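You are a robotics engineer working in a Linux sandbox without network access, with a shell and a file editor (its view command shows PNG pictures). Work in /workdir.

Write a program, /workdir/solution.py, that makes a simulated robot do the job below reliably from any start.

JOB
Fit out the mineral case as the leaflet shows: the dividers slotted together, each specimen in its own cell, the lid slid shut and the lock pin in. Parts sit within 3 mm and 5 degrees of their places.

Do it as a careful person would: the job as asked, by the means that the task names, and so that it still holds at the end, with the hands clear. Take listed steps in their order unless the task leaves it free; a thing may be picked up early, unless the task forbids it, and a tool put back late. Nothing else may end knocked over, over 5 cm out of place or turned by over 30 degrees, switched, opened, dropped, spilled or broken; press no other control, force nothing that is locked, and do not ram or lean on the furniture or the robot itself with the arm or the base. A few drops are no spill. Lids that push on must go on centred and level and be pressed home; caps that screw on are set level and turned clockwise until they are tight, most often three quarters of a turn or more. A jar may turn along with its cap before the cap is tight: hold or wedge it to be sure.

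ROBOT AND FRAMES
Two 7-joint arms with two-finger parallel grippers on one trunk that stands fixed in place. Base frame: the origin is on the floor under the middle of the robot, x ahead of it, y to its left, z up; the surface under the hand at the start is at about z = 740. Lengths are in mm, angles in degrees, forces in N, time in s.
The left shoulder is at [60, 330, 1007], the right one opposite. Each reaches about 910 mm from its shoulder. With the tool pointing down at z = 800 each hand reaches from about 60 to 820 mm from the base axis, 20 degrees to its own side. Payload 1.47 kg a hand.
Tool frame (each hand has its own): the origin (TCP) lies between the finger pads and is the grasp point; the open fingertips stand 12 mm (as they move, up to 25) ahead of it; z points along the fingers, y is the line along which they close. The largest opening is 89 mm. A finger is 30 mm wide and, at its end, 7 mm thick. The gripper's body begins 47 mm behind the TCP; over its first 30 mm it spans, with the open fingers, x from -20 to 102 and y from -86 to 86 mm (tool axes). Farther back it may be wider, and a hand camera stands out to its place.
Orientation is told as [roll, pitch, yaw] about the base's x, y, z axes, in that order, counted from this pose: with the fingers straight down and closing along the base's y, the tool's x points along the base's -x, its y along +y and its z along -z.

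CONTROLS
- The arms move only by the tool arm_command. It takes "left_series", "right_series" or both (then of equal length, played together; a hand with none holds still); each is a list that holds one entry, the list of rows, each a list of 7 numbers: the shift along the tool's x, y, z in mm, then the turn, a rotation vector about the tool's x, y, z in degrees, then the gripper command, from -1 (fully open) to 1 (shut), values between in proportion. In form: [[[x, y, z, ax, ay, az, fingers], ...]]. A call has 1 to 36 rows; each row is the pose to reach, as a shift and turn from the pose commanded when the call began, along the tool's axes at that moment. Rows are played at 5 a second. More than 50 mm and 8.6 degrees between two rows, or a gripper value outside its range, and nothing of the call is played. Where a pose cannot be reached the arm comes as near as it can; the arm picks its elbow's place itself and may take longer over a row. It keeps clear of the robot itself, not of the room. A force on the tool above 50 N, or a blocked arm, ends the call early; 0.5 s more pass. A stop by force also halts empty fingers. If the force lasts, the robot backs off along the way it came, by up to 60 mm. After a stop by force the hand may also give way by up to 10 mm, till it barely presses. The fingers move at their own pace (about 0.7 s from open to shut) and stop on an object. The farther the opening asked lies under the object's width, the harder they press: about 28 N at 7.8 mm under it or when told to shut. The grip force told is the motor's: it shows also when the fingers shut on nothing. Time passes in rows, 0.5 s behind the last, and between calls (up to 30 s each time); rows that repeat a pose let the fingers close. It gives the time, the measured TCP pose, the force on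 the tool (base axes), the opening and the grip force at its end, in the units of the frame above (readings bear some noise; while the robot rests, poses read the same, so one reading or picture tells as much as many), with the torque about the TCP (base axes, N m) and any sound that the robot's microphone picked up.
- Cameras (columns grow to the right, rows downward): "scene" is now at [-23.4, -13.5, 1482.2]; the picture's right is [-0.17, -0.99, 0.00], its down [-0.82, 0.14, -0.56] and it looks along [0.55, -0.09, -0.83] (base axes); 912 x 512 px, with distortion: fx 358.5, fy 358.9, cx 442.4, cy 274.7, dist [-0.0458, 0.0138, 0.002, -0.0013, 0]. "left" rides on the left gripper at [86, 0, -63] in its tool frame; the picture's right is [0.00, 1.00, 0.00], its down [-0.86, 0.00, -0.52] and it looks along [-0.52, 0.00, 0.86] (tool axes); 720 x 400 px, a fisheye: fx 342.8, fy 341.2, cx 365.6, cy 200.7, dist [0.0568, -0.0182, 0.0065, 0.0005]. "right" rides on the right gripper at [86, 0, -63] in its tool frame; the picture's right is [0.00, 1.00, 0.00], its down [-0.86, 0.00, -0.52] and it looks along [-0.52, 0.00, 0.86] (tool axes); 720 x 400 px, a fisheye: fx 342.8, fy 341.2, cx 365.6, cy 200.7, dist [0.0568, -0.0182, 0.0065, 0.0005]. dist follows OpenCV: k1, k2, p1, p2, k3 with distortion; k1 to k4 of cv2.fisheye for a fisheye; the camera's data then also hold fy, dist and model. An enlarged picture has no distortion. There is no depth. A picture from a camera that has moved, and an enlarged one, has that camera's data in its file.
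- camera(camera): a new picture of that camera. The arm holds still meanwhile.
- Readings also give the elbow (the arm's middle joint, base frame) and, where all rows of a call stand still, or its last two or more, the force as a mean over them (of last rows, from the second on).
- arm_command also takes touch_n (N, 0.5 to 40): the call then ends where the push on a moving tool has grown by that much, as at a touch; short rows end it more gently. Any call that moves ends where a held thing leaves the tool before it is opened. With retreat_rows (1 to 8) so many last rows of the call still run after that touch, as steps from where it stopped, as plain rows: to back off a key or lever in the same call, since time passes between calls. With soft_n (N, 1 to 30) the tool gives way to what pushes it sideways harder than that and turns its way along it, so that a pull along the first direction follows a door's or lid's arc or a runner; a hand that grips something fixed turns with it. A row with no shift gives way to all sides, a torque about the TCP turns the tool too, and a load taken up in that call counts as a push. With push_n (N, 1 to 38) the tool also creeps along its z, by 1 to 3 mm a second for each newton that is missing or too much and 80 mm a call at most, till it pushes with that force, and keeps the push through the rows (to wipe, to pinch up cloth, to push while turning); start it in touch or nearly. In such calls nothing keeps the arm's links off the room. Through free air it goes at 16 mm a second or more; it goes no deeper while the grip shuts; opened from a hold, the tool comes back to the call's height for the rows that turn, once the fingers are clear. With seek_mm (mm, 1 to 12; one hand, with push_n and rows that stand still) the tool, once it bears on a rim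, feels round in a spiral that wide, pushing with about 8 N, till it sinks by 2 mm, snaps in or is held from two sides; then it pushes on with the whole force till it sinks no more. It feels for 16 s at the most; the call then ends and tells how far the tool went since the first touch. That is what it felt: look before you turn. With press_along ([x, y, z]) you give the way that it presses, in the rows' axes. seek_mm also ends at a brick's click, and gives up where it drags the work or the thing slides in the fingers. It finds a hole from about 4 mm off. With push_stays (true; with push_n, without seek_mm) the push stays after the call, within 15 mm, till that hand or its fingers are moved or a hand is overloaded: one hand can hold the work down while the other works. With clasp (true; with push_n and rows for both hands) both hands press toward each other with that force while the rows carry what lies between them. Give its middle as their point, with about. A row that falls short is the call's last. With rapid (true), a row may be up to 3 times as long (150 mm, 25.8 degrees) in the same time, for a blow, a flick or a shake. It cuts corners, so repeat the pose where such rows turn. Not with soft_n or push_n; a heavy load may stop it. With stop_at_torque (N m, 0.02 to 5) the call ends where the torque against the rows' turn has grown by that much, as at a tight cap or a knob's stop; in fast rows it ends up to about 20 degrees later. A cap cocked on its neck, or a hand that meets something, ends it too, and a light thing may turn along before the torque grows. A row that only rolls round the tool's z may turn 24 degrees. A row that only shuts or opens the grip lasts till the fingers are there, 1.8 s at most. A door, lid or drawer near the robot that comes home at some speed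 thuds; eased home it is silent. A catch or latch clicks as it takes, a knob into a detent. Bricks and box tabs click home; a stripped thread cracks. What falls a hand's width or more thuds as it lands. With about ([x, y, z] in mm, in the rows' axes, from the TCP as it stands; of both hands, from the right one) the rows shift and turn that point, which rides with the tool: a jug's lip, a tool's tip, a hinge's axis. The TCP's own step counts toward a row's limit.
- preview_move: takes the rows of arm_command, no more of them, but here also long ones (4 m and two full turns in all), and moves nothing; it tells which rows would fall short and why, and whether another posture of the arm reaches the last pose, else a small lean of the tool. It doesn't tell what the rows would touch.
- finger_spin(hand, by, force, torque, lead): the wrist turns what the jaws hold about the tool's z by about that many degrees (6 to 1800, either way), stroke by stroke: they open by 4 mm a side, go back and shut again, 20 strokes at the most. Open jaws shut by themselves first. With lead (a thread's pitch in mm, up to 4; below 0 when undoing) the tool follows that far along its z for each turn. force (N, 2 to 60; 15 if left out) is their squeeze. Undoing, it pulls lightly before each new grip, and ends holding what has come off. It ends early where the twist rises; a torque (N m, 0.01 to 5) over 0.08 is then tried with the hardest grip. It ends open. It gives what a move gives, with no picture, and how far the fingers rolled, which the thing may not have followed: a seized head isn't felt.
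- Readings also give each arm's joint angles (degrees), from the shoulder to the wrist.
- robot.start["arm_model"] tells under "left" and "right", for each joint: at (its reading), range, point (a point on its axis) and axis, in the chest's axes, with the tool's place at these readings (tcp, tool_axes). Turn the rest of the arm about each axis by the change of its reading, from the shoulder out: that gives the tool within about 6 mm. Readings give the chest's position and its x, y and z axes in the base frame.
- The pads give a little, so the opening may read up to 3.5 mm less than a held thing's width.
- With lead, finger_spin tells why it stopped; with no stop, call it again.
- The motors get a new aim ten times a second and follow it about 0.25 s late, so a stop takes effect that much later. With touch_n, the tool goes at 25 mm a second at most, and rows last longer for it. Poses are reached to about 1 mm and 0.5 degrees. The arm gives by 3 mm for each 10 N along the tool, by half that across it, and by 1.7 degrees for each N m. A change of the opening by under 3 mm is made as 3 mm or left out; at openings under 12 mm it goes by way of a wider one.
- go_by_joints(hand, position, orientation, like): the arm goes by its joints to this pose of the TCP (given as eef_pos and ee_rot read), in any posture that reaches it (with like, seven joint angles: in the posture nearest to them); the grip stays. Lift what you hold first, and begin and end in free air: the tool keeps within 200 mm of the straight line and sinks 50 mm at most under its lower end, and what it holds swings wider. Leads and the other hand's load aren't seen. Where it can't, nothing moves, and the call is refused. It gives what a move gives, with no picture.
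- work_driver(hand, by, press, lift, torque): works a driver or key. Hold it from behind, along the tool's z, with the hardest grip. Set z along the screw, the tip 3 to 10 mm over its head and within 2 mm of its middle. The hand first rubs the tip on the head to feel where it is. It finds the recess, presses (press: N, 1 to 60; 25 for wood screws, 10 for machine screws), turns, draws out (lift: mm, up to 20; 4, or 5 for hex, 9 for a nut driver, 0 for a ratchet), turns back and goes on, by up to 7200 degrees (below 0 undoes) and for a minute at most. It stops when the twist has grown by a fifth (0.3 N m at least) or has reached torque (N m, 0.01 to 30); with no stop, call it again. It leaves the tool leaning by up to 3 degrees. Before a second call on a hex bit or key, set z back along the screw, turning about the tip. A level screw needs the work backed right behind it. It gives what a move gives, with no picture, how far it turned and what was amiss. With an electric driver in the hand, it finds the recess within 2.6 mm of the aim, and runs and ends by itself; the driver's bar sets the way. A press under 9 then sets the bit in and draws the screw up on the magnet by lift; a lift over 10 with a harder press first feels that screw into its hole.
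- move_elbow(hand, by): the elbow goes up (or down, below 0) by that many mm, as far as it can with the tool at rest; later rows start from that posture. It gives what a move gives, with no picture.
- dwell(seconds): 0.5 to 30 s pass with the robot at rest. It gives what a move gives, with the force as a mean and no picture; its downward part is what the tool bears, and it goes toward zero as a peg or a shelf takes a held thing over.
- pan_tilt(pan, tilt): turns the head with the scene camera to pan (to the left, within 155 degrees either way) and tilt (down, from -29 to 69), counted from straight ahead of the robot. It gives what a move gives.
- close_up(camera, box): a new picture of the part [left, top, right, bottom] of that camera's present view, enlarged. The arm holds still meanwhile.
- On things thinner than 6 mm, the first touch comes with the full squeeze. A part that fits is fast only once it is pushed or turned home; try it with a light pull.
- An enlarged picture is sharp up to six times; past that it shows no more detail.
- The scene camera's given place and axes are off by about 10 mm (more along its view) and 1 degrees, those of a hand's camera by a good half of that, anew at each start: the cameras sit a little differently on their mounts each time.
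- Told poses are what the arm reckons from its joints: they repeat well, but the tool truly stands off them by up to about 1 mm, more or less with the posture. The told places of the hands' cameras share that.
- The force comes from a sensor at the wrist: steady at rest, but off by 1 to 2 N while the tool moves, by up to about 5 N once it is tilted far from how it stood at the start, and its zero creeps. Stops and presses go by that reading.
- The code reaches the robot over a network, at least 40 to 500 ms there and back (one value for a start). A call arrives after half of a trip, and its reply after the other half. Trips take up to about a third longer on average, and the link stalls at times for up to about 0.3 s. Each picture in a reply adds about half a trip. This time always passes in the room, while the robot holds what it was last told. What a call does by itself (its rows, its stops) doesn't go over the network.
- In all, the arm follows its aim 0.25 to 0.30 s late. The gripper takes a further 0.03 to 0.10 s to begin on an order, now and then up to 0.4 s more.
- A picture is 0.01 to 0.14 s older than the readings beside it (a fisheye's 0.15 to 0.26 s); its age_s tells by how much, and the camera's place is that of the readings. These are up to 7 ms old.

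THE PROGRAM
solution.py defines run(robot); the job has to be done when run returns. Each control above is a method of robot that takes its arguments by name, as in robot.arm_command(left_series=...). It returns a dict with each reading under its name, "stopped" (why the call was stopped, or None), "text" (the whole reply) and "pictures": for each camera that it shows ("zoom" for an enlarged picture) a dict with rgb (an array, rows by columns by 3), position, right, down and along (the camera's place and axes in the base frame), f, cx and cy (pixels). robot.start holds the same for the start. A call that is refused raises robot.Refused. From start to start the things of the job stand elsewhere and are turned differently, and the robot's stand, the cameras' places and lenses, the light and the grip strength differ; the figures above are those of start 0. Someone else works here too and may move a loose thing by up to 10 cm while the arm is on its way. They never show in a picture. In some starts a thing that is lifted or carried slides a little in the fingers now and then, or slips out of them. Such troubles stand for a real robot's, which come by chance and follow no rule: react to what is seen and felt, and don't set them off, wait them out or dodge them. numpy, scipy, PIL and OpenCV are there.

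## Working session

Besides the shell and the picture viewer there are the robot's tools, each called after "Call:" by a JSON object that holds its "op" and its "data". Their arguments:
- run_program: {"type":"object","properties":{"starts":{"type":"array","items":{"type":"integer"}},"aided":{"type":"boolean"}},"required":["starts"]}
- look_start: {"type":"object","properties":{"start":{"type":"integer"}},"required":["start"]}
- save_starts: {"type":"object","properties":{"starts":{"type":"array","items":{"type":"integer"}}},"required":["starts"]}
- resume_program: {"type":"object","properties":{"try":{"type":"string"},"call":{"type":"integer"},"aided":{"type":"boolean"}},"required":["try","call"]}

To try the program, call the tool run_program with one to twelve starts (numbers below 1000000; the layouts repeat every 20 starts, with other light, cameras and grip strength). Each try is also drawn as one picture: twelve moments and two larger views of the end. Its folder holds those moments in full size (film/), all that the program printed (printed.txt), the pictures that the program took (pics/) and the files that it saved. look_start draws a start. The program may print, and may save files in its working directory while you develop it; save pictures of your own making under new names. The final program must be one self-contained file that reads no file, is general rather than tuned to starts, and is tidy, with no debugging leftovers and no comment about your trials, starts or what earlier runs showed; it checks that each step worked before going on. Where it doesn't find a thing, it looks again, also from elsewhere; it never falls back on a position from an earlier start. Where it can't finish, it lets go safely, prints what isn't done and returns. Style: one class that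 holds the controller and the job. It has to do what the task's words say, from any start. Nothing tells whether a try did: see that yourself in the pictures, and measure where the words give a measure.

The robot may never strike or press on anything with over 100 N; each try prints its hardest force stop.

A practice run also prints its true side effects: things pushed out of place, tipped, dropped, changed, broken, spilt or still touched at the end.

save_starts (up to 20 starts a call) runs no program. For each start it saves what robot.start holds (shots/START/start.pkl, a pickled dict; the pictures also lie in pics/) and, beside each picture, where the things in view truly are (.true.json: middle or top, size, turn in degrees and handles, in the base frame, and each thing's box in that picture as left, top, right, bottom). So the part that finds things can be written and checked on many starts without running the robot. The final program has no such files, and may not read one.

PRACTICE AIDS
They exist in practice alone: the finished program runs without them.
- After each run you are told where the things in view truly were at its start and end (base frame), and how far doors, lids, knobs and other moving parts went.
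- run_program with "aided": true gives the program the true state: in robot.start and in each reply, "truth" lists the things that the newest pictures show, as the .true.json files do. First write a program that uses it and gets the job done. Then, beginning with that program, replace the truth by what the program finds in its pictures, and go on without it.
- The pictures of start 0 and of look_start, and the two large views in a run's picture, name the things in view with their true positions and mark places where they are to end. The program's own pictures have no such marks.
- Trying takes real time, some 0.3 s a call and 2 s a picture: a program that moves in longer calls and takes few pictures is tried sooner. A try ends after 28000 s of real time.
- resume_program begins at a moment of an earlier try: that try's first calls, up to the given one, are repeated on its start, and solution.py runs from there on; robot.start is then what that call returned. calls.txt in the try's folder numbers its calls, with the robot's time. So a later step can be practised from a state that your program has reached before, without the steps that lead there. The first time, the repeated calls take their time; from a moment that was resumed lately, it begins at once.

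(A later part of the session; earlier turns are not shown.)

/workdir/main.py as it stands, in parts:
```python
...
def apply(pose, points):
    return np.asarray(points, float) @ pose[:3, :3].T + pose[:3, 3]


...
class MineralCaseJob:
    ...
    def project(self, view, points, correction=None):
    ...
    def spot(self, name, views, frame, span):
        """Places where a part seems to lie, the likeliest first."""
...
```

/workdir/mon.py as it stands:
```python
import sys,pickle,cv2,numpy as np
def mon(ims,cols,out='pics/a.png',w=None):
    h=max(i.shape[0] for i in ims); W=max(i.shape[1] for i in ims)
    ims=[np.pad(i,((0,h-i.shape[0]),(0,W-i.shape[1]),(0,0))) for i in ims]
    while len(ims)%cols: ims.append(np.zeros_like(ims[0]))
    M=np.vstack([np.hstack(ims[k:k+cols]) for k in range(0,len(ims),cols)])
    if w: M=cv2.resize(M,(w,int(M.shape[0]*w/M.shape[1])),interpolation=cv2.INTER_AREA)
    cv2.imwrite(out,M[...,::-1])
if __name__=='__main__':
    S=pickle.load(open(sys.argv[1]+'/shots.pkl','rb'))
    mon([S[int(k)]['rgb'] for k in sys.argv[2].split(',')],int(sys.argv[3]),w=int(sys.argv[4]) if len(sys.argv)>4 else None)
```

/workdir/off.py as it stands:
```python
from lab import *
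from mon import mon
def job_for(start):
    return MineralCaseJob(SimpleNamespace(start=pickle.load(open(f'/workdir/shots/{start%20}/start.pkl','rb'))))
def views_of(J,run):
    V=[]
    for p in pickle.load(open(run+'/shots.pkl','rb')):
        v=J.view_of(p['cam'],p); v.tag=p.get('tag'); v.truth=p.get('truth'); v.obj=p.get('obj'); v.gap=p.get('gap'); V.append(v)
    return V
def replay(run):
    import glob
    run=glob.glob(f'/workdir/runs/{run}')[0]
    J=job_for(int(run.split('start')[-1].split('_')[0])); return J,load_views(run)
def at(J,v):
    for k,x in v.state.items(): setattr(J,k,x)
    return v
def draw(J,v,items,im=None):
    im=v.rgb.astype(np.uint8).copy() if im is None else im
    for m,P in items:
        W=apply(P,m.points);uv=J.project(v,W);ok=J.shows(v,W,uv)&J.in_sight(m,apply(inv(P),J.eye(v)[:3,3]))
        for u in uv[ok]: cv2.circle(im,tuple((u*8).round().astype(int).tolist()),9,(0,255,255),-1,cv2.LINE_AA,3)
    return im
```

Call:
{"op": "run_program", "data": {"starts": [22,24,26,27,29,30,31,32,33,34,35,36], "aided": true}}

```text
start 22: the program ran to its end; ended at 280 s after 162 calls; force stops 0; side effects: none; picture: runs/021_start22/film.png
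truly, at the start (base frame, mm): mineral case middle [574.0, -147.0, 765.0], turned -8.0 degrees; short divider middle [438.0, -431.0, 757.0], turned -88.0 degrees; short divider middle [468.0, -430.0, 757.0], turned -88.0 degrees; short divider middle [498.0, -429.0, 757.0], turned -88.0 degrees; long divider middle [528.0, -428.0, 757.0], turned -88.0 degrees; long divider middle [558.0, -427.0, 757.0], turned -88.0 degrees; pyrite specimen middle [599.0, 356.0, 755.0], turned 179.0 degrees; malachite specimen middle [592.0, 83.0, 755.0], turned -162.0 degrees; quartz specimen middle [638.0, 5.0, 755.0], turned -91.0 degrees; garnet specimen middle [423.0, 360.0, 753.0], turned 27.0 degrees; lapis specimen middle [611.0, 233.0, 754.0], turned -24.0 degrees; calcite specimen middle [635.0, 162.0, 753.0], turned -89.0 degrees; obsidian specimen middle [739.0, 335.0, 755.0], turned -160.0 degrees; sulphur specimen middle [691.0, 69.0, 755.0], turned -179.0 degrees; amethyst specimen middle [494.0, 126.0, 755.0], turned 95.0 degrees; galena specimen middle [509.0, 367.0, 754.0], turned 151.0 degrees
truly, at the end (base frame, mm): mineral case middle [572.0, -147.0, 765.0], turned -8.0 degrees; short divider middle [437.0, -430.0, 757.0], turned -89.0 degrees; short divider middle [467.0, -430.0, 757.0], turned -89.0 degrees; short divider middle [497.0, -429.0, 757.0], turned -89.0 degrees; long divider middle [534.0, -429.0, 755.0], turned -89.0 degrees; long divider middle [557.0, -427.0, 757.0], turned -89.0 degrees; pyrite specimen middle [599.0, 356.0, 755.0], turned 179.0 degrees; malachite specimen middle [592.0, 83.0, 755.0], turned -162.0 degrees; quartz specimen middle [638.0, 5.0, 755.0], turned -91.0 degrees; garnet specimen middle [423.0, 360.0, 753.0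], turned 27.0 degrees; lapis specimen middle [611.0, 233.0, 754.0], turned -24.0 degrees; calcite specimen middle [635.0, 162.0, 753.0], turned -89.0 degrees; obsidian specimen middle [739.0, 335.0, 755.0], turned -160.0 degrees; sulphur specimen middle [691.0, 69.0, 755.0], turned -179.0 degrees; amethyst specimen middle [494.0, 126.0, 755.0], turned 95.0 degrees; galena specimen middle [509.0, 367.0, 754.0], turned 151.0 degrees
seat_divider(0,): it does not go into its slots.
seat_divider(0,): it does not go into its slots.
seat_divider(0,): the fingers met something on their way down.
seat_divider(0,): the fingers met something on their way down.
seat_divider(0,): the fingers met something on their way down.
Not done: divider 1, divider 2, divider 3, divider 4, divider 5, pyrite, malachite, quartz, garnet, lapis, calcite, obsidian, sulphur, amethyst, galena, rhodonite, amazonite, the lid, the pin

start 24: the program ran to its end; ended at 947 s after 494 calls; force stops 0; side effects: none; picture: runs/021_start24/film.png
truly, at the start (base frame, mm): mineral case middle [403.0, -202.0, 765.0], turned -102.0 degrees; short divider middle [287.0, -451.0, 757.0], turned -101.0 degrees; short divider middle [317.0, -457.0, 757.0], turned -101.0 degrees; short divider middle [346.0, -462.0, 757.0], turned -101.0 degrees; long divider middle [376.0, -468.0, 757.0], turned -101.0 degrees; long divider middle [405.0, -474.0, 757.0], turned -101.0 degrees; pyrite specimen middle [355.0, 186.0, 755.0], turned -115.0 degrees; malachite specimen middle [311.0, 100.0, 755.0], turned -85.0 degrees; quartz specimen middle [321.0, 305.0, 755.0], turned -127.0 degrees; garnet specimen middle [435.0, 132.0, 753.0], turned 81.0 degrees; lapis specimen middle [418.0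, -19.0, 754.0], turned -15.0 degrees; calcite specimen middle [516.0, 74.0, 753.0], turned -123.0 degrees; obsidian specimen middle [414.0, 317.0, 755.0], turned 68.0 degrees; sulphur specimen middle [609.0, 11.0, 755.0], turned -180.0 degrees; amethyst specimen middle [532.0, 218.0, 755.0], turned 49.0 degrees; galena specimen middle [634.0, -104.0, 754.0], turned -143.0 degrees
truly, at the end (base frame, mm): mineral case middle [406.0, -202.0, 765.0], turned -103.0 degrees; short divider middle [394.0, -251.0, 757.0], turned -13.0 degrees; short divider middle [406.0, -198.0, 757.0], turned -13.0 degrees; short divider middle [418.0, -146.0, 757.0], turned -13.0 degrees; long divider middle [433.0, -204.0, 757.0], turned 77.0 degrees; long divider middle [380.0, -192.0, 757.0], turned 77.0 degrees; pyrite specimen middle [477.0, -131.0, 762.0], turned -103.0 degrees; malachite specimen middle [465.0, -184.0, 762.0], turned -103.0 degrees; quartz specimen middle [452.0, -236.0, 762.0], turned -103.0 degrees; garnet specimen middle [441.0, -288.0, 760.0], turned -102.0 degrees; lapis specimen middle [424.0, -120.0, 761.0], turned -103.0 degrees; calcite specimen middle [413.0, -171.0, 760.0], turned -103.0 degrees; obsidian specimen middle [400.0, -225.0, 762.0], turned -103.0 degrees; sulphur specimen middle [388.0, -277.0, 762.0], turned -103.0 degrees; amethyst specimen middle [372.0, -108.0, 762.0], turned -103.0 degrees; galena specimen middle [360.0, -160.0, 761.0], turned -103.0 degrees
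place_specimen('amazonite',): it was lost on the way.
The case is fitted out and locked.

start 26: the program ran to its end; ended at 1107 s after 601 calls; force stops 0; side effects: none; picture: runs/021_start26/film.png
truly, at the start (base frame, mm): mineral case middle [503.0, -223.0, 765.0], turned -90.0 degrees; short divider middle [314.0, -504.0, 757.0], turned -85.0 degrees; short divider middle [344.0, -501.0, 757.0], turned -85.0 degrees; short divider middle [374.0, -498.0, 757.0], turned -85.0 degrees; long divider middle [403.0, -496.0, 757.0], turned -85.0 degrees; long divider middle [433.0, -493.0, 757.0], turned -85.0 degrees; pyrite specimen middle [501.0, 235.0, 755.0], turned -89.0 degrees; malachite specimen middle [377.0, 268.0, 755.0], turned -37.0 degrees; quartz specimen middle [451.0, 122.0, 755.0], turned -41.0 degrees; garnet specimen middle [435.0, -14.0, 753.0], turned -14.0 degrees; lapis specimen middle [336.0, -199.0, 754.0], turned -166.0 degrees; calcite specimen middle [519.0, 13.0, 753.0], turned -86.0 degrees; obsidian specimen middle [353.0, 109.0, 755.0], turned 149.0 degrees; sulphur specimen middle [347.0, -127.0, 755.0], turned 179.0 degrees; amethyst specimen middle [616.0, -38.0, 755.0], turned -28.0 degrees; galena specimen middle [588.0, 164.0, 754.0], turned -114.0 degrees
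truly, at the end (base frame, mm): mineral case middle [504.0, -222.0, 765.0], turned -91.0 degrees; short divider middle [504.0, -272.0, 757.0], turned -1.0 degrees; short divider middle [504.0, -218.0, 757.0], turned -1.0 degrees; short divider middle [505.0, -164.0, 757.0], turned -1.0 degrees; long divider middle [477.0, -218.0, 757.0], turned 89.0 degrees; long divider middle [532.0, -218.0, 757.0], turned 89.0 degrees; pyrite specimen middle [559.0, -139.0, 762.0], turned -92.0 degrees; malachite specimen middle [558.0, -192.0, 762.0], turned -91.0 degrees; quartz specimen middle [557.0, -247.0, 762.0], turned -91.0 degrees; garnet specimen middle [556.0, -301.0, 760.0], turned -91.0 degrees; lapis specimen middle [505.0, -138.0, 761.0], turned -91.0 degrees; calcite specimen middle [505.0, -192.0, 760.0], turned -91.0 degrees; obsidian specimen middle [504.0, -245.0, 762.0], turned -90.0 degrees; sulphur specimen middle [503.0, -300.0, 762.0], turned -91.0 degrees; amethyst specimen middle [452.0, -137.0, 762.0], turned -91.0 degrees; galena specimen middle [451.0, -192.0, 761.0], turned -91.0 degrees
seat_divider(0,): it does not go into its slots.
place_specimen('amazonite',): it was lost on the way.
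slide_lid(): the lid is not seen in its grooves.
lock_lid(): the lid is not seen in its grooves.
The case is fitted out and locked.

start 27: the program ran to its end; ended at 659 s after 404 calls; force stops 0; side effects: none; picture: runs/021_start27/film.png
truly, at the start (base frame, mm): mineral case middle [545.0, -262.0, 765.0], turned -27.0 degrees; short divider middle [395.0, -527.0, 757.0], turned -94.0 degrees; short divider middle [425.0, -529.0, 757.0], turned -94.0 degrees; short divider middle [455.0, -531.0, 757.0], turned -94.0 degrees; long divider middle [484.0, -533.0, 757.0], turned -94.0 degrees; long divider middle [514.0, -536.0, 757.0], turned -94.0 degrees; pyrite specimen middle [616.0, 162.0, 755.0], turned -6.0 degrees; malachite specimen middle [436.0, 286.0, 755.0], turned 89.0 degrees; quartz specimen middle [601.0, 86.0, 755.0], turned 129.0 degrees; garnet specimen middle [520.0, 278.0, 753.0], turned 59.0 degrees; lapis specimen middle [493.0, 22.0, 754.0], turned -28.0 degrees; calcite specimen middle [638.0, 3.0, 753.0], turned -68.0 degrees; obsidian specimen middle [375.0, 187.0, 755.0], turned 24.0 degrees; sulphur specimen middle [332.0, -205.0, 755.0], turned -8.0 degrees; amethyst specimen middle [469.0, 137.0, 755.0], turned 83.0 degrees; galena specimen middle [424.0, -56.0, 754.0], turned -103.0 degrees
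truly, at the end (base frame, mm): mineral case middle [545.0, -262.0, 765.0], turned -27.0 degrees; short divider middle [390.0, -528.0, 757.0], turned -93.0 degrees; short divider middle [422.0, -529.0, 757.0], turned -93.0 degrees; short divider middle [452.0, -531.0, 757.0], turned -93.0 degrees; long divider middle [474.0, -534.0, 755.0], turned -93.0 degrees; long divider middle [553.0, -236.0, 757.0], turned -27.0 degrees; pyrite specimen middle [616.0, 162.0, 755.0], turned -6.0 degrees; malachite specimen middle [436.0, 286.0, 755.0], turned 89.0 degrees; quartz specimen middle [601.0, 86.0, 755.0], turned 129.0 degrees; garnet specimen middle [520.0, 278.0, 753.0], turned 59.0 degrees; lapis specimen middle [493.0, 22.0, 754.0], turned -28.0 degrees; calcite specimen middle [638.0, 3.0, 753.0], turned -68.0 degrees; obsidian specimen middle [375.0, 187.0, 755.0], turned 24.0 degrees; sulphur specimen middle [332.0, -205.0, 755.0], turned -8.0 degrees; amethyst specimen middle [469.0, 137.0, 755.0], turned 83.0 degrees; galena specimen middle [424.0, -56.0, 754.0], turned -103.0 degrees
seat_divider(1,): it does not go into its slots.
seat_divider(1,): it is nowhere to be seen within reach.
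seat_divider(1,): it is nowhere to be seen within reach.
seat_divider(1,): it is nowhere to be seen within reach.
seat_divider(1,): it is nowhere to be seen within reach.
Not done: divider 2, divider 3, divider 4, divider 5, pyrite, malachite, quartz, garnet, lapis, calcite, obsidian, sulphur, amethyst, galena, rhodonite, amazonite, the lid, the pin

start 29: the program ran to its end; ended at 830 s after 524 calls; force stops 0; side effects: none; picture: runs/021_start29/film.png
truly, at the start (base frame, mm): mineral case middle [469.0, -219.0, 765.0], turned -90.0 degrees; short divider middle [264.0, -481.0, 757.0], turned -91.0 degrees; short divider middle [294.0, -481.0, 757.0], turned -91.0 degrees; short divider middle [324.0, -482.0, 757.0], turned -91.0 degrees; long divider middle [354.0, -483.0, 757.0], turned -91.0 degrees; long divider middle [384.0, -483.0, 757.0], turned -91.0 degrees; pyrite specimen middle [313.0, -40.0, 755.0], turned 166.0 degrees; malachite specimen middle [619.0, 146.0, 755.0], turned -45.0 degrees; quartz specimen middle [278.0, 44.0, 755.0], turned 107.0 degrees; garnet specimen middle [313.0, -181.0, 753.0], turned -137.0 degrees; lapis specimen middle [277.0, -296.0, 754.0], turned -73.0 degrees; calcite specimen middle [534.0, 96.0, 753.0], turned -57.0 degrees; obsidian specimen middle [421.0, -46.0, 755.0], turned 57.0 degrees; sulphur specimen middle [545.0, 315.0, 755.0], turned -4.0 degrees; amethyst specimen middle [629.0, 275.0, 755.0], turned 56.0 degrees; galena specimen middle [609.0, -140.0, 754.0], turned -175.0 degrees
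truly, at the end (base frame, mm): mineral case middle [518.0, -46.0, 765.0], turned -123.0 degrees; short divider middle [491.0, -89.0, 757.0], turned -33.0 degrees; short divider middle [549.0, 2.0, 757.0], turned -33.0 degrees; short divider middle [520.0, -43.0, 757.0], turned -33.0 degrees; long divider middle [497.0, -29.0, 757.0], turned 58.0 degrees; long divider middle [543.0, -58.0, 757.0], turned 58.0 degrees; pyrite specimen middle [608.0, -5.0, 762.0], turned -123.0 degrees; malachite specimen middle [579.0, -51.0, 762.0], turned -123.0 degrees; quartz specimen middle [551.0, -97.0, 762.0], turned -123.0 degrees; garnet specimen middle [522.0, -142.0, 760.0], turned -123.0 degrees; lapis specimen middle [564.0, 25.0, 761.0], turned -123.0 degrees; calcite specimen middle [534.0, -21.0, 760.0], turned -123.0 degrees; obsidian specimen middle [506.0, -66.0, 762.0], turned -122.0 degrees; sulphur specimen middle [477.0, -113.0, 762.0], turned -123.0 degrees; amethyst specimen middle [517.0, 53.0, 762.0], turned -123.0 degrees; galena specimen middle [489.0, 7.0, 761.0], turned -122.0 degrees
slide_lid(): the case is not where it was.
slide_lid(): the case is not where it was.
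slide_lid(): the lid is not seen in its grooves.
slide_lid(): the fingers missed it.
slide_lid(): the lid is not seen in its grooves.
Not done: the lid, the pin

start 30: the program ran to its end; ended at 694 s after 364 calls; force stops 0; side effects: none; picture: runs/021_start30/film.png
truly, at the start (base frame, mm): mineral case middle [697.0, -207.0, 765.0], turned 112.0 degrees; short divider middle [448.0, -505.0, 757.0], turned -104.0 degrees; short divider middle [477.0, -512.0, 757.0], turned -104.0 degrees; short divider middle [506.0, -519.0, 757.0], turned -104.0 degrees; long divider middle [535.0, -526.0, 757.0], turned -104.0 degrees; long divider middle [564.0, -534.0, 757.0], turned -104.0 degrees; pyrite specimen middle [509.0, 291.0, 755.0], turned -67.0 degrees; malachite specimen middle [741.0, 134.0, 755.0], turned 60.0 degrees; quartz specimen middle [412.0, 208.0, 755.0], turned 59.0 degrees; garnet specimen middle [426.0, -224.0, 753.0], turned -74.0 degrees; lapis specimen middle [499.0, 17.0, 754.0], turned -40.0 degrees; calcite specimen middle [727.0, 33.0, 753.0], turned -101.0 degrees; obsidian specimen middle [540.0, 124.0, 755.0], turned -93.0 degrees; sulphur specimen middle [702.0, 252.0, 755.0], turned -23.0 degrees; amethyst specimen middle [669.0, 159.0, 755.0], turned 87.0 degrees; galena specimen middle [518.0, -169.0, 754.0], turned 91.0 degrees
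truly, at the end (base frame, mm): mineral case middle [674.0, -207.0, 765.0], turned 102.0 degrees; short divider middle [453.0, -507.0, 755.0], turned -104.0 degrees; short divider middle [675.0, -210.0, 757.0], turned 11.0 degrees; short divider middle [686.0, -263.0, 757.0], turned 11.0 degrees; long divider middle [702.0, -204.0, 757.0], turned -79.0 degrees; long divider middle [648.0, -215.0, 757.0], turned -79.0 degrees; pyrite specimen middle [509.0, 291.0, 755.0], turned -67.0 degrees; malachite specimen middle [741.0, 134.0, 755.0], turned 60.0 degrees; quartz specimen middle [412.0, 208.0, 755.0], turned 59.0 degrees; garnet specimen middle [426.0, -224.0, 753.0], turned -74.0 degrees; lapis specimen middle [499.0, 17.0, 754.0], turned -40.0 degrees; calcite specimen middle [727.0, 33.0, 753.0], turned -101.0 degrees; obsidian specimen middle [540.0, 124.0, 755.0], turned -93.0 degrees; sulphur specimen middle [702.0, 252.0, 755.0], turned -23.0 degrees; amethyst specimen middle [669.0, 159.0, 755.0], turned 87.0 degrees; galena specimen middle [518.0, -169.0, 754.0], turned 91.0 degrees
seat_divider(4,): it does not go into its slots.
It could not be put back: its place on the table is taken.
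seat_divider(4,): it is nowhere to be seen within reach.
seat_divider(4,): it is nowhere to be seen within reach.
seat_divider(4,): it is nowhere to be seen within reach.
seat_divider(4,): it is nowhere to be seen within reach.
Not done: divider 5, pyrite, malachite, quartz, garnet, lapis, calcite, obsidian, sulphur, amethyst, galena, rhodonite, amazonite, the lid, the pin

start 31: the program ran to its end; ended at 1044 s after 644 calls; force stops 0; side effects: none; picture: runs/021_start31/film.png
truly, at the start (base frame, mm): mineral case middle [449.0, -150.0, 765.0], turned -87.0 degrees; short divider middle [290.0, -445.0, 757.0], turned -90.0 degrees; short divider middle [320.0, -445.0, 757.0], turned -90.0 degrees; short divider middle [350.0, -445.0, 757.0], turned -90.0 degrees; long divider middle [380.0, -445.0, 757.0], turned -90.0 degrees; long divider middle [410.0, -445.0, 757.0], turned -90.0 degrees; pyrite specimen middle [300.0, 372.0, 755.0], turned -5.0 degrees; malachite specimen middle [359.0, 191.0, 755.0], turned 64.0 degrees; quartz specimen middle [538.0, 179.0, 755.0], turned -62.0 degrees; garnet specimen middle [332.0, 75.0, 753.0], turned 101.0 degrees; lapis specimen middle [287.0, -50.0, 754.0], turned 15.0 degrees; calcite specimen middle [524.0, 88.0, 753.0], turned -101.0 degrees; obsidian specimen middle [443.0, 162.0, 755.0], turned -84.0 degrees; sulphur specimen middle [595.0, 257.0, 755.0], turned 169.0 degrees; amethyst specimen middle [513.0, 318.0, 755.0], turned -15.0 degrees; galena specimen middle [594.0, -14.0, 754.0], turned 5.0 degrees
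truly, at the end (base frame, mm): mineral case middle [455.0, 31.0, 765.0], turned -110.0 degrees; short divider middle [438.0, -16.0, 757.0], turned -20.0 degrees; short divider middle [474.0, 85.0, 757.0], turned -20.0 degrees; short divider middle [456.0, 35.0, 757.0], turned -20.0 degrees; long divider middle [482.0, 25.0, 757.0], turned 70.0 degrees; long divider middle [431.0, 43.0, 757.0], turned 70.0 degrees; pyrite specimen middle [534.0, 93.0, 762.0], turned -110.0 degrees; malachite specimen middle [516.0, 42.0, 762.0], turned -109.0 degrees; quartz specimen middle [497.0, -10.0, 762.0], turned -110.0 degrees; garnet specimen middle [479.0, -61.0, 760.0], turned -107.0 degrees; lapis specimen middle [484.0, 110.0, 761.0], turned -111.0 degrees; calcite specimen middle [465.0, 60.0, 760.0], turned -110.0 degrees; obsidian specimen middle [447.0, 9.0, 762.0], turned -110.0 degrees; sulphur specimen middle [429.0, -43.0, 762.0], turned -110.0 degrees; amethyst specimen middle [433.0, 129.0, 762.0], turned -110.0 degrees; galena specimen middle [415.0, 77.0, 761.0], turned -111.0 degrees
place_specimen('obsidian',): the fingers missed it.
lock_lid(): the fingers met something on their way down.
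lock_lid(): the fingers met something on their way down.
lock_lid(): the fingers met something on their way down.
lock_lid(): the fingers met something on their way down.
lock_lid(): the fingers met something on their way down.
Not done: the pin

start 32: the program ran to its end; ended at 1137 s after 606 calls; force stops 0; side effects: none; picture: runs/021_start32/film.png
truly, at the start (base frame, mm): mineral case middle [542.0, -240.0, 765.0], turned -177.0 degrees; short divider middle [322.0, -477.0, 757.0], turned -88.0 degrees; short divider middle [352.0, -476.0, 757.0], turned -88.0 degrees; short divider middle [382.0, -475.0, 757.0], turned -88.0 degrees; long divider middle [412.0, -474.0, 757.0], turned -88.0 degrees; long divider middle [442.0, -473.0, 757.0], turned -88.0 degrees; pyrite specimen middle [498.0, 58.0, 755.0], turned -71.0 degrees; malachite specimen middle [324.0, 130.0, 755.0], turned 50.0 degrees; quartz specimen middle [422.0, 38.0, 755.0], turned -101.0 degrees; garnet specimen middle [528.0, -100.0, 753.0], turned -8.0 degrees; lapis specimen middle [443.0, 235.0, 754.0], turned -60.0 degrees; calcite specimen middle [604.0, 24.0, 753.0], turned -109.0 degrees; obsidian specimen middle [321.0, 49.0, 755.0], turned 162.0 degrees; sulphur specimen middle [365.0, -119.0, 755.0], turned 178.0 degrees; amethyst specimen middle [457.0, 152.0, 755.0], turned -46.0 degrees; galena specimen middle [581.0, 166.0, 754.0], turned 161.0 degrees
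truly, at the end (base frame, mm): mineral case middle [518.0, -183.0, 765.0], turned 113.0 degrees; short divider middle [498.0, -136.0, 757.0], turned 23.0 degrees; short divider middle [541.0, -236.0, 757.0], turned 22.0 degrees; short divider middle [520.0, -186.0, 757.0], turned 23.0 degrees; long divider middle [544.0, -176.0, 757.0], turned -67.0 degrees; long divider middle [495.0, -196.0, 757.0], turned -67.0 degrees; pyrite specimen middle [500.0, -281.0, 762.0], turned 111.0 degrees; malachite specimen middle [481.0, -231.0, 762.0], turned 113.0 degrees; quartz specimen middle [459.0, -182.0, 762.0], turned 113.0 degrees; garnet specimen middle [438.0, -133.0, 760.0], turned 113.0 degrees; lapis specimen middle [551.0, -260.0, 761.0], turned 112.0 degrees; calcite specimen middle [531.0, -211.0, 760.0], turned 113.0 degrees; obsidian specimen middle [509.0, -162.0, 762.0], turned 113.0 degrees; sulphur specimen middle [489.0, -112.0, 762.0], turned 113.0 degrees; amethyst specimen middle [601.0, -240.0, 762.0], turned 112.0 degrees; galena specimen middle [580.0, -190.0, 761.0], turned 112.0 degrees
place_specimen('obsidian',): it was lost on the way.
place_specimen('galena',): it was lost on the way.
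place_specimen('galena',): it was lost as it was lifted.
The case is fitted out and locked.

start 33: the program ran to its end; ended at 1393 s after 689 calls; force stops 0; side effects: none; picture: runs/021_start33/film.png
truly, at the start (base frame, mm): mineral case middle [599.0, -166.0, 765.0], turned 165.0 degrees; short divider middle [402.0, -444.0, 757.0], turned -89.0 degrees; short divider middle [432.0, -443.0, 757.0], turned -89.0 degrees; short divider middle [462.0, -442.0, 757.0], turned -89.0 degrees; long divider middle [492.0, -441.0, 757.0], turned -89.0 degrees; long divider middle [522.0, -441.0, 757.0], turned -89.0 degrees; pyrite specimen middle [712.0, 330.0, 755.0], turned 19.0 degrees; malachite specimen middle [415.0, 171.0, 755.0], turned 173.0 degrees; quartz specimen middle [532.0, 280.0, 755.0], turned -134.0 degrees; garnet specimen middle [818.0, -38.0, 753.0], turned -74.0 degrees; lapis specimen middle [434.0, 14.0, 754.0], turned -136.0 degrees; calcite specimen middle [571.0, 15.0, 753.0], turned -77.0 degrees; obsidian specimen middle [625.0, 364.0, 755.0], turned 99.0 degrees; sulphur specimen middle [481.0, 195.0, 755.0], turned -179.0 degrees; amethyst specimen middle [427.0, 351.0, 755.0], turned -80.0 degrees; galena specimen middle [528.0, 88.0, 754.0], turned 165.0 degrees
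truly, at the end (base frame, mm): mineral case middle [577.0, -149.0, 765.0], turned 118.0 degrees; short divider middle [553.0, -105.0, 757.0], turned 28.0 degrees; short divider middle [604.0, -200.0, 757.0], turned 28.0 degrees; short divider middle [579.0, -152.0, 757.0], turned 28.0 degrees; long divider middle [602.0, -139.0, 757.0], turned -62.0 degrees; long divider middle [555.0, -165.0, 757.0], turned -62.0 degrees; pyrite specimen middle [570.0, -250.0, 762.0], turned 118.0 degrees; malachite specimen middle [544.0, -200.0, 762.0], turned 118.0 degrees; quartz specimen middle [518.0, -154.0, 762.0], turned 119.0 degrees; garnet specimen middle [492.0, -107.0, 760.0], turned 118.0 degrees; lapis specimen middle [617.0, -223.0, 761.0], turned 117.0 degrees; calcite specimen middle [592.0, -176.0, 760.0], turned 118.0 degrees; obsidian specimen middle [566.0, -128.0, 762.0], turned 118.0 degrees; sulphur specimen middle [539.0, -80.0, 762.0], turned 119.0 degrees; amethyst specimen middle [665.0, -198.0, 762.0], turned 118.0 degrees; galena specimen middle [639.0, -150.0, 761.0], turned 118.0 degrees
seat_divider(1,): it does not go into its slots.
place_specimen('garnet',): the fingers met something on their way down.
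lock_lid(): the pin is not home.
The case is fitted out and locked.

start 34: the program ran to its end; ended at 1176 s after 665 calls; force stops 0; side effects: none; picture: runs/021_start34/film.png
truly, at the start (base frame, mm): mineral case middle [591.0, -205.0, 765.0], turned -91.0 degrees; short divider middle [440.0, -461.0, 757.0], turned -91.0 degrees; short divider middle [470.0, -462.0, 757.0], turned -91.0 degrees; short divider middle [500.0, -462.0, 757.0], turned -91.0 degrees; long divider middle [530.0, -463.0, 757.0], turned -91.0 degrees; long divider middle [560.0, -464.0, 757.0], turned -91.0 degrees; pyrite specimen middle [615.0, 326.0, 755.0], turned -53.0 degrees; malachite specimen middle [568.0, 102.0, 755.0], turned 94.0 degrees; quartz specimen middle [530.0, 278.0, 755.0], turned -147.0 degrees; garnet specimen middle [634.0, -11.0, 753.0], turned -92.0 degrees; lapis specimen middle [460.0, 19.0, 754.0], turned -44.0 degrees; calcite specimen middle [671.0, 81.0, 753.0], turned -58.0 degrees; obsidian specimen middle [523.0, 196.0, 755.0], turned -70.0 degrees; sulphur specimen middle [436.0, -92.0, 755.0], turned 83.0 degrees; amethyst specimen middle [743.0, -22.0, 755.0], turned -36.0 degrees; galena specimen middle [741.0, -245.0, 754.0], turned -43.0 degrees
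truly, at the end (base frame, mm): mineral case middle [595.0, -204.0, 765.0], turned -91.0 degrees; short divider middle [594.0, -255.0, 757.0], turned -1.0 degrees; short divider middle [597.0, -147.0, 757.0], turned -1.0 degrees; short divider middle [596.0, -201.0, 757.0], turned -1.0 degrees; long divider middle [622.0, -202.0, 757.0], turned 89.0 degrees; long divider middle [569.0, -200.0, 757.0], turned 89.0 degrees; pyrite specimen middle [652.0, -121.0, 762.0], turned -92.0 degrees; malachite specimen middle [649.0, -175.0, 762.0], turned -91.0 degrees; quartz specimen middle [649.0, -229.0, 762.0], turned -90.0 degrees; garnet specimen middle [647.0, -284.0, 760.0], turned -91.0 degrees; lapis specimen middle [598.0, -120.0, 761.0], turned -91.0 degrees; calcite specimen middle [597.0, -174.0, 760.0], turned -92.0 degrees; obsidian specimen middle [595.0, -228.0, 762.0], turned -91.0 degrees; sulphur specimen middle [593.0, -282.0, 762.0], turned -92.0 degrees; amethyst specimen middle [544.0, -119.0, 762.0], turned -92.0 degrees; galena specimen middle [741.0, -245.0, 754.0], turned -43.0 degrees
place_specimen('garnet',): the fingers missed it.
place_specimen('galena',): it is nowhere to be seen within reach.
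place_specimen('galena',): it is nowhere to be seen within reach.
place_specimen('galena',): it is nowhere to be seen within reach.
place_specimen('galena',): it is nowhere to be seen within reach.
place_specimen('galena',): it is nowhere to be seen within reach.
Not done: galena, rhodonite, amazonite, the lid, the pin

start 35: the program ran to its end; ended at 879 s after 525 calls; force stops 0; side effects: none; picture: runs/021_start35/film.png
truly, at the start (base frame, mm): mineral case middle [455.0, -66.0, 765.0], turned -88.0 degrees; short divider middle [272.0, -388.0, 757.0], turned -92.0 degrees; short divider middle [302.0, -390.0, 757.0], turned -92.0 degrees; short divider middle [332.0, -391.0, 757.0], turned -92.0 degrees; long divider middle [362.0, -392.0, 757.0], turned -92.0 degrees; long divider middle [392.0, -393.0, 757.0], turned -92.0 degrees; pyrite specimen middle [413.0, 415.0, 755.0], turned -106.0 degrees; malachite specimen middle [614.0, 368.0, 755.0], turned -28.0 degrees; quartz specimen middle [454.0, 129.0, 755.0], turned -50.0 degrees; garnet specimen middle [287.0, -165.0, 753.0], turned -168.0 degrees; lapis specimen middle [612.0, 14.0, 754.0], turned 5.0 degrees; calcite specimen middle [540.0, 138.0, 753.0], turned -127.0 degrees; obsidian specimen middle [351.0, 141.0, 755.0], turned 64.0 degrees; sulphur specimen middle [261.0, 137.0, 755.0], turned 117.0 degrees; amethyst specimen middle [498.0, 381.0, 755.0], turned -38.0 degrees; galena specimen middle [353.0, 251.0, 754.0], turned -153.0 degrees
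truly, at the end (base frame, mm): mineral case middle [459.0, -65.0, 765.0], turned -89.0 degrees; short divider middle [460.0, -116.0, 757.0], turned 1.0 degrees; short divider middle [457.0, -8.0, 757.0], turned 1.0 degrees; short divider middle [459.0, -62.0, 757.0], turned 1.0 degrees; long divider middle [431.0, -63.0, 757.0], turned 91.0 degrees; long divider middle [486.0, -61.0, 757.0], turned 91.0 degrees; pyrite specimen middle [511.0, 20.0, 762.0], turned -90.0 degrees; malachite specimen middle [512.0, -34.0, 762.0], turned -89.0 degrees; quartz specimen middle [513.0, -87.0, 762.0], turned -89.0 degrees; garnet specimen middle [514.0, -142.0, 760.0], turned -89.0 degrees; lapis specimen middle [457.0, 19.0, 761.0], turned -89.0 degrees; calcite specimen middle [459.0, -34.0, 760.0], turned -89.0 degrees; obsidian specimen middle [405.0, -36.0, 762.0], turned -89.0 degrees; sulphur specimen middle [461.0, -142.0, 762.0], turned -90.0 degrees; amethyst specimen middle [403.0, 18.0, 762.0], turned -89.0 degrees; galena specimen middle [460.0, -89.0, 761.0], turned -90.0 degrees
place_specimen('malachite',): the fingers missed it.
The case is fitted out and locked.

start 36: the program ran to its end; ended at 364 s after 209 calls; force stops 0; side effects: none; picture: runs/021_start36/film.png
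truly, at the start (base frame, mm): mineral case middle [544.0, -114.0, 765.0], turned -179.0 degrees; short divider middle [429.0, -333.0, 757.0], turned -91.0 degrees; short divider middle [459.0, -334.0, 757.0], turned -91.0 degrees; short divider middle [489.0, -334.0, 757.0], turned -91.0 degrees; long divider middle [519.0, -335.0, 757.0], turned -91.0 degrees; long divider middle [549.0, -335.0, 757.0], turned -91.0 degrees; pyrite specimen middle [455.0, 482.0, 755.0], turned -43.0 degrees; malachite specimen middle [725.0, -35.0, 755.0], turned -27.0 degrees; quartz specimen middle [661.0, 374.0, 755.0], turned 156.0 degrees; garnet specimen middle [741.0, 375.0, 753.0], turned -128.0 degrees; lapis specimen middle [484.0, 392.0, 754.0], turned -37.0 degrees; calcite specimen middle [712.0, 197.0, 753.0], turned -62.0 degrees; obsidian specimen middle [636.0, 133.0, 755.0], turned -180.0 degrees; sulphur specimen middle [509.0, 164.0, 755.0], turned -46.0 degrees; amethyst specimen middle [746.0, 462.0, 755.0], turned -44.0 degrees; galena specimen middle [469.0, 292.0, 754.0], turned -140.0 degrees
truly, at the end (base frame, mm): mineral case middle [544.0, -114.0, 765.0], turned -179.0 degrees; short divider middle [494.0, -115.0, 757.0], turned -89.0 degrees; short divider middle [602.0, -113.0, 757.0], turned -89.0 degrees; short divider middle [547.0, -114.0, 757.0], turned -89.0 degrees; long divider middle [548.0, -141.0, 757.0], turned -179.0 degrees; long divider middle [547.0, -87.0, 757.0], turned -179.0 degrees; pyrite specimen middle [455.0, 482.0, 755.0], turned -43.0 degrees; malachite specimen middle [725.0, -35.0, 755.0], turned -27.0 degrees; quartz specimen middle [661.0, 374.0, 755.0], turned 156.0 degrees; garnet specimen middle [741.0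, 375.0, 753.0], turned -128.0 degrees; lapis specimen middle [484.0, 392.0, 754.0], turned -37.0 degrees; calcite specimen middle [712.0, 197.0, 753.0], turned -62.0 degrees; obsidian specimen middle [636.0, 133.0, 755.0], turned -180.0 degrees; sulphur specimen middle [509.0, 164.0, 755.0], turned -46.0 degrees; amethyst specimen middle [746.0, 462.0, 755.0], turned -44.0 degrees; galena specimen middle [469.0, 292.0, 754.0], turned -140.0 degrees
place_specimen('pyrite',): there is no free spot to pass it on.
place_specimen('pyrite',): there is no free spot to pass it on.
place_specimen('pyrite',): there is no free spot to pass it on.
place_specimen('pyrite',): there is no free spot to pass it on.
place_specimen('pyrite',): there is no free spot to pass it on.
Not done: pyrite, malachite, quartz, garnet, lapis, calcite, obsidian, sulphur, amethyst, galena, rhodonite, amazonite, the lid, the pin
```

```bash
cd /workdir
for r in 22 26 27 30 33; do grep -B9 "does not go into its slots" runs/021_start$r/log.txt | grep -v "close_up\|TROUBLE" | sed -E 's/ q\[[^]]*\]//; s/stopped in row ([0-9]+) \((left|right) hand\): /r\1 /; s/the force on the tool changed by.*/dF/' | cut -c1-170 | tail -7; echo; done; grep -h "held moved" runs/021_start{24,29,31}/log.txt | head -0;  for r in 24 29 31; do grep "held moved" runs/021_start$r/log.txt | head -5; done
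```

```text
#95 t164.3  right=15 -> [602.5, -123.8, 836.8] [-0.1, 0.5, 171.5] F[0.2, -0.2, -0.1]  gap 4.1  
   track refit_case (573.9 -147.1 740.4 | yaw -8.14 tilt 0.0) moved [-0.8  0.2  0.4  0.   0.   0.1] score 0.84/259
   held moved [ 0.2  1.5  1.7  0.  -2.9  0. ]
#98 t166.6  right=1 -> [606.1, -124.2, 833.1] [-0.1, -0.2, 172.0] F[0.2, 0.0, 0.2]  gap 4.1  
#99 t171.2  right=20 touch_n=6.0 -> [608.2, -123.6, 806.5] [0.2, 3.4, 171.9] F[0.3, -0.6, 3.5] T[-0.02, -0.29, -0.01] gap 4.1  
#100 t172.7  right=10 touch_n=6.0 -> [608.0, -123.5, 802.2] [0.2, 3.2, 171.9] F[1.5, -0.7, -0.4]  gap 4.1 STOP r4 dF
   feel seat_divider left 28.3

   held moved [ 0.8  1.2 -0.1 -0.   0.1 -0. ]
#69 t135.1  right=1 -> [530.4, -186.8, 832.2] [0.0, -3.1, -90.4] F[0.0, -0.1, 0.1]  gap 4.0  
#70 t140.0  right=20 touch_n=6.0 -> [530.1, -185.9, 804.5] [-0.1, -0.5, -90.3] F[0.2, 0.9, 1.5]  gap 4.0  
#71 t142.5  right=11 touch_n=6.0 -> [529.9, -186.4, 789.2] [0.0, -0.4, -90.5] F[0.1, 0.1, 1.1]  gap 4.0 STOP r8 dF
   feel seat_divider left 15.3
#72 t144.9  right=8 touch_n=20.0 -> [529.7, -185.2, 784.1] [0.0, 0.2, -90.4] F[0.8, 0.2, 0.7]  gap 4.0 STOP r8 dF
   feel seat_divider left 14.1

#81 t148.4  right=13 -> [551.9, -296.3, 834.6] [0.3, 0.1, 152.6] F[0.3, -0.1, 0.1]  gap 4.0  
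   track refit_case (544.4 -262.3 740.3 | yaw -27.25 tilt 0.0) moved [ 0.4 -0.1  0.3  0.   0.   0. ] score 0.95/275
   held moved [-0.3  0.7 -0.5 -0.   0.8  0. ]
#84 t150.9  right=1 -> [558.1, -299.5, 832.4] [0.0, -3.9, 152.9] F[0.5, 0.3, -0.1]  gap 4.0  
#85 t155.7  right=20 touch_n=6.0 -> [559.7, -300.6, 807.0] [0.0, -0.5, 153.2] F[1.5, 0.1, 3.2] T[-0.11, -0.17, 0.05] gap 4.0  
#86 t157.4  right=10 touch_n=6.0 -> [559.3, -300.1, 799.3] [0.0, -0.5, 152.8] F[1.4, 0.4, 1.1]  gap 4.0 STOP r5 dF
   feel seat_divider left 25.3

#147 t310.0  right=18 -> [666.6, -156.3, 836.3] [0.0, 0.2, -168.8] F[-0.2, 0.4, -0.2]  gap 4.1  
   track refit_case (674.9 -207.0 739.7 | yaw 100.96 tilt 0.0) moved [ 0.2  0.9 -0.3  0.   0.  -0.1] score 0.93/353
   held moved [ 1.6  2.1  1.1  0.  -8.1  0. ]
#150 t313.3  right=1 -> [669.1, -155.9, 834.3] [0.2, 3.9, -168.9] F[0.2, -0.1, -0.2]  gap 4.1  
#151 t318.4  right=21 touch_n=6.0 -> [670.1, -154.7, 806.6] [0.2, 8.4, -169.0] F[1.5, 0.3, 2.5] T[-0.04, -0.08, -0.01] gap 4.1  
#152 t320.1  right=11 touch_n=6.0 -> [669.9, -155.4, 802.3] [0.0, 8.6, -168.9] F[1.2, 0.0, -0.3]  gap 4.1 STOP r4 dF
   feel seat_divider left 28.5

   held moved [ 1.2  1.  -0.3 -0.   0.5  0. ]
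#84 t169.7  right=1 -> [642.5, -149.9, 832.3] [0.0, -3.7, 164.6] F[-0.2, -0.3, -0.7]  gap 4.0  
#85 t174.9  right=20 touch_n=6.0 -> [642.9, -149.9, 804.5] [-0.1, -0.5, 164.6] F[0.4, -0.5, -0.6]  gap 4.0  
#86 t178.0  right=10 touch_n=6.0 -> [643.1, -149.8, 779.8] [0.0, -0.2, 164.5] F[-0.2, -0.5, 1.2]  gap 4.0 STOP r10 dF
   feel seat_divider left 5.9
#87 t180.0  right=4 touch_n=20.0 -> [643.4, -149.7, 779.8] [0.1, -0.6, 164.6] F[0.0, -0.5, 0.2]  gap 4.0 STOP r4 dF
   feel seat_divider left 9.8

   held moved [ 0.   0.8 -0.   0.   0.   0. ]
   held moved [ 0.2  0.9 -0.2  0.   0.4  0. ]
   held moved [-0.7  0.9 -0.1  0.   1.3  0. ]
   held moved [-0.   0.9 -0.2  0.   1.3 -0. ]
   held moved [ 0.6  0.9 -0.1 -0.   1.1  0. ]
   held moved [-0.3  1.3  0.1  0.  -0.1 -0. ]
   held moved [ 0.2  1.3 -0.   0.   0.  -0. ]
   held moved [-0.5  1.3 -0.1 -0.   0.8 -0. ]
   held moved [ 0.   1.3 -0.   0.   0.3  0. ]
   held moved [ 0.3  1.3 -0.1 -0.   0.8  0. ]
   held moved [ 0.1  1.4 -1.  -0.   1.7  0. ]
   held moved [ 0.6  1.4  0.4  0.  -0.6  0. ]
   held moved [-0.   1.3 -0.  -0.   0.1 -0. ]
   held moved [ 0.3  1.3 -0.  -0.   0.3  0. ]
   held moved [-0.1  1.4  0.1  0.  -0.6 -0. ]
```

```bash
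cd /workdir; python3 - <<'E'
from off import *
ims=[]
for run in ('021_start22','021_start30','021_start31'):
    J,V=replay(run)
    for n,v in [(n,v) for n,v in V.items() if v.by=='align' and v.step[0]=='seat_divider'][:5]:
        at(J,v); px=J.project(v,apply(v.tool,[(70,0,15)]))[0].astype(int)
        im=v.rgb[max(0,px[1]-80):px[1]+220,px[0]-60:px[0]+60].astype(np.uint8).copy(); im=cv2.resize(im,None,fx=1,fy=1); cv2.putText(im,f'{run[-2:]}#{n}',(2,14),0,.5,(255,255,255)); ims.append(im)
mon(ims,12)
E
grep "held moved" runs/021_start22/log.txt runs/021_start30/log.txt | cut -c1-100
```

```text
runs/021_start22/log.txt:   held moved [ 0.5  1.5  1.6  0.  -2.7  0. ]
runs/021_start22/log.txt:   held moved [ 0.2  1.5  1.7  0.  -2.9  0. ]
runs/021_start30/log.txt:   held moved [ 0.1  1.1 -0.8 -0.   1.4 -0. ]
runs/021_start30/log.txt:   held moved [-1.1  1.1 -1.3  0.   2.3 -0. ]
runs/021_start30/log.txt:   held moved [ 2.4  2.1  1.2  0.  -8.3 -0. ]
runs/021_start30/log.txt:   held moved [ 0.4  2.1  0.9  0.  -8.1 -0. ]
runs/021_start30/log.txt:   held moved [ 1.6  2.1  1.1  0.  -8.1  0. ]
```

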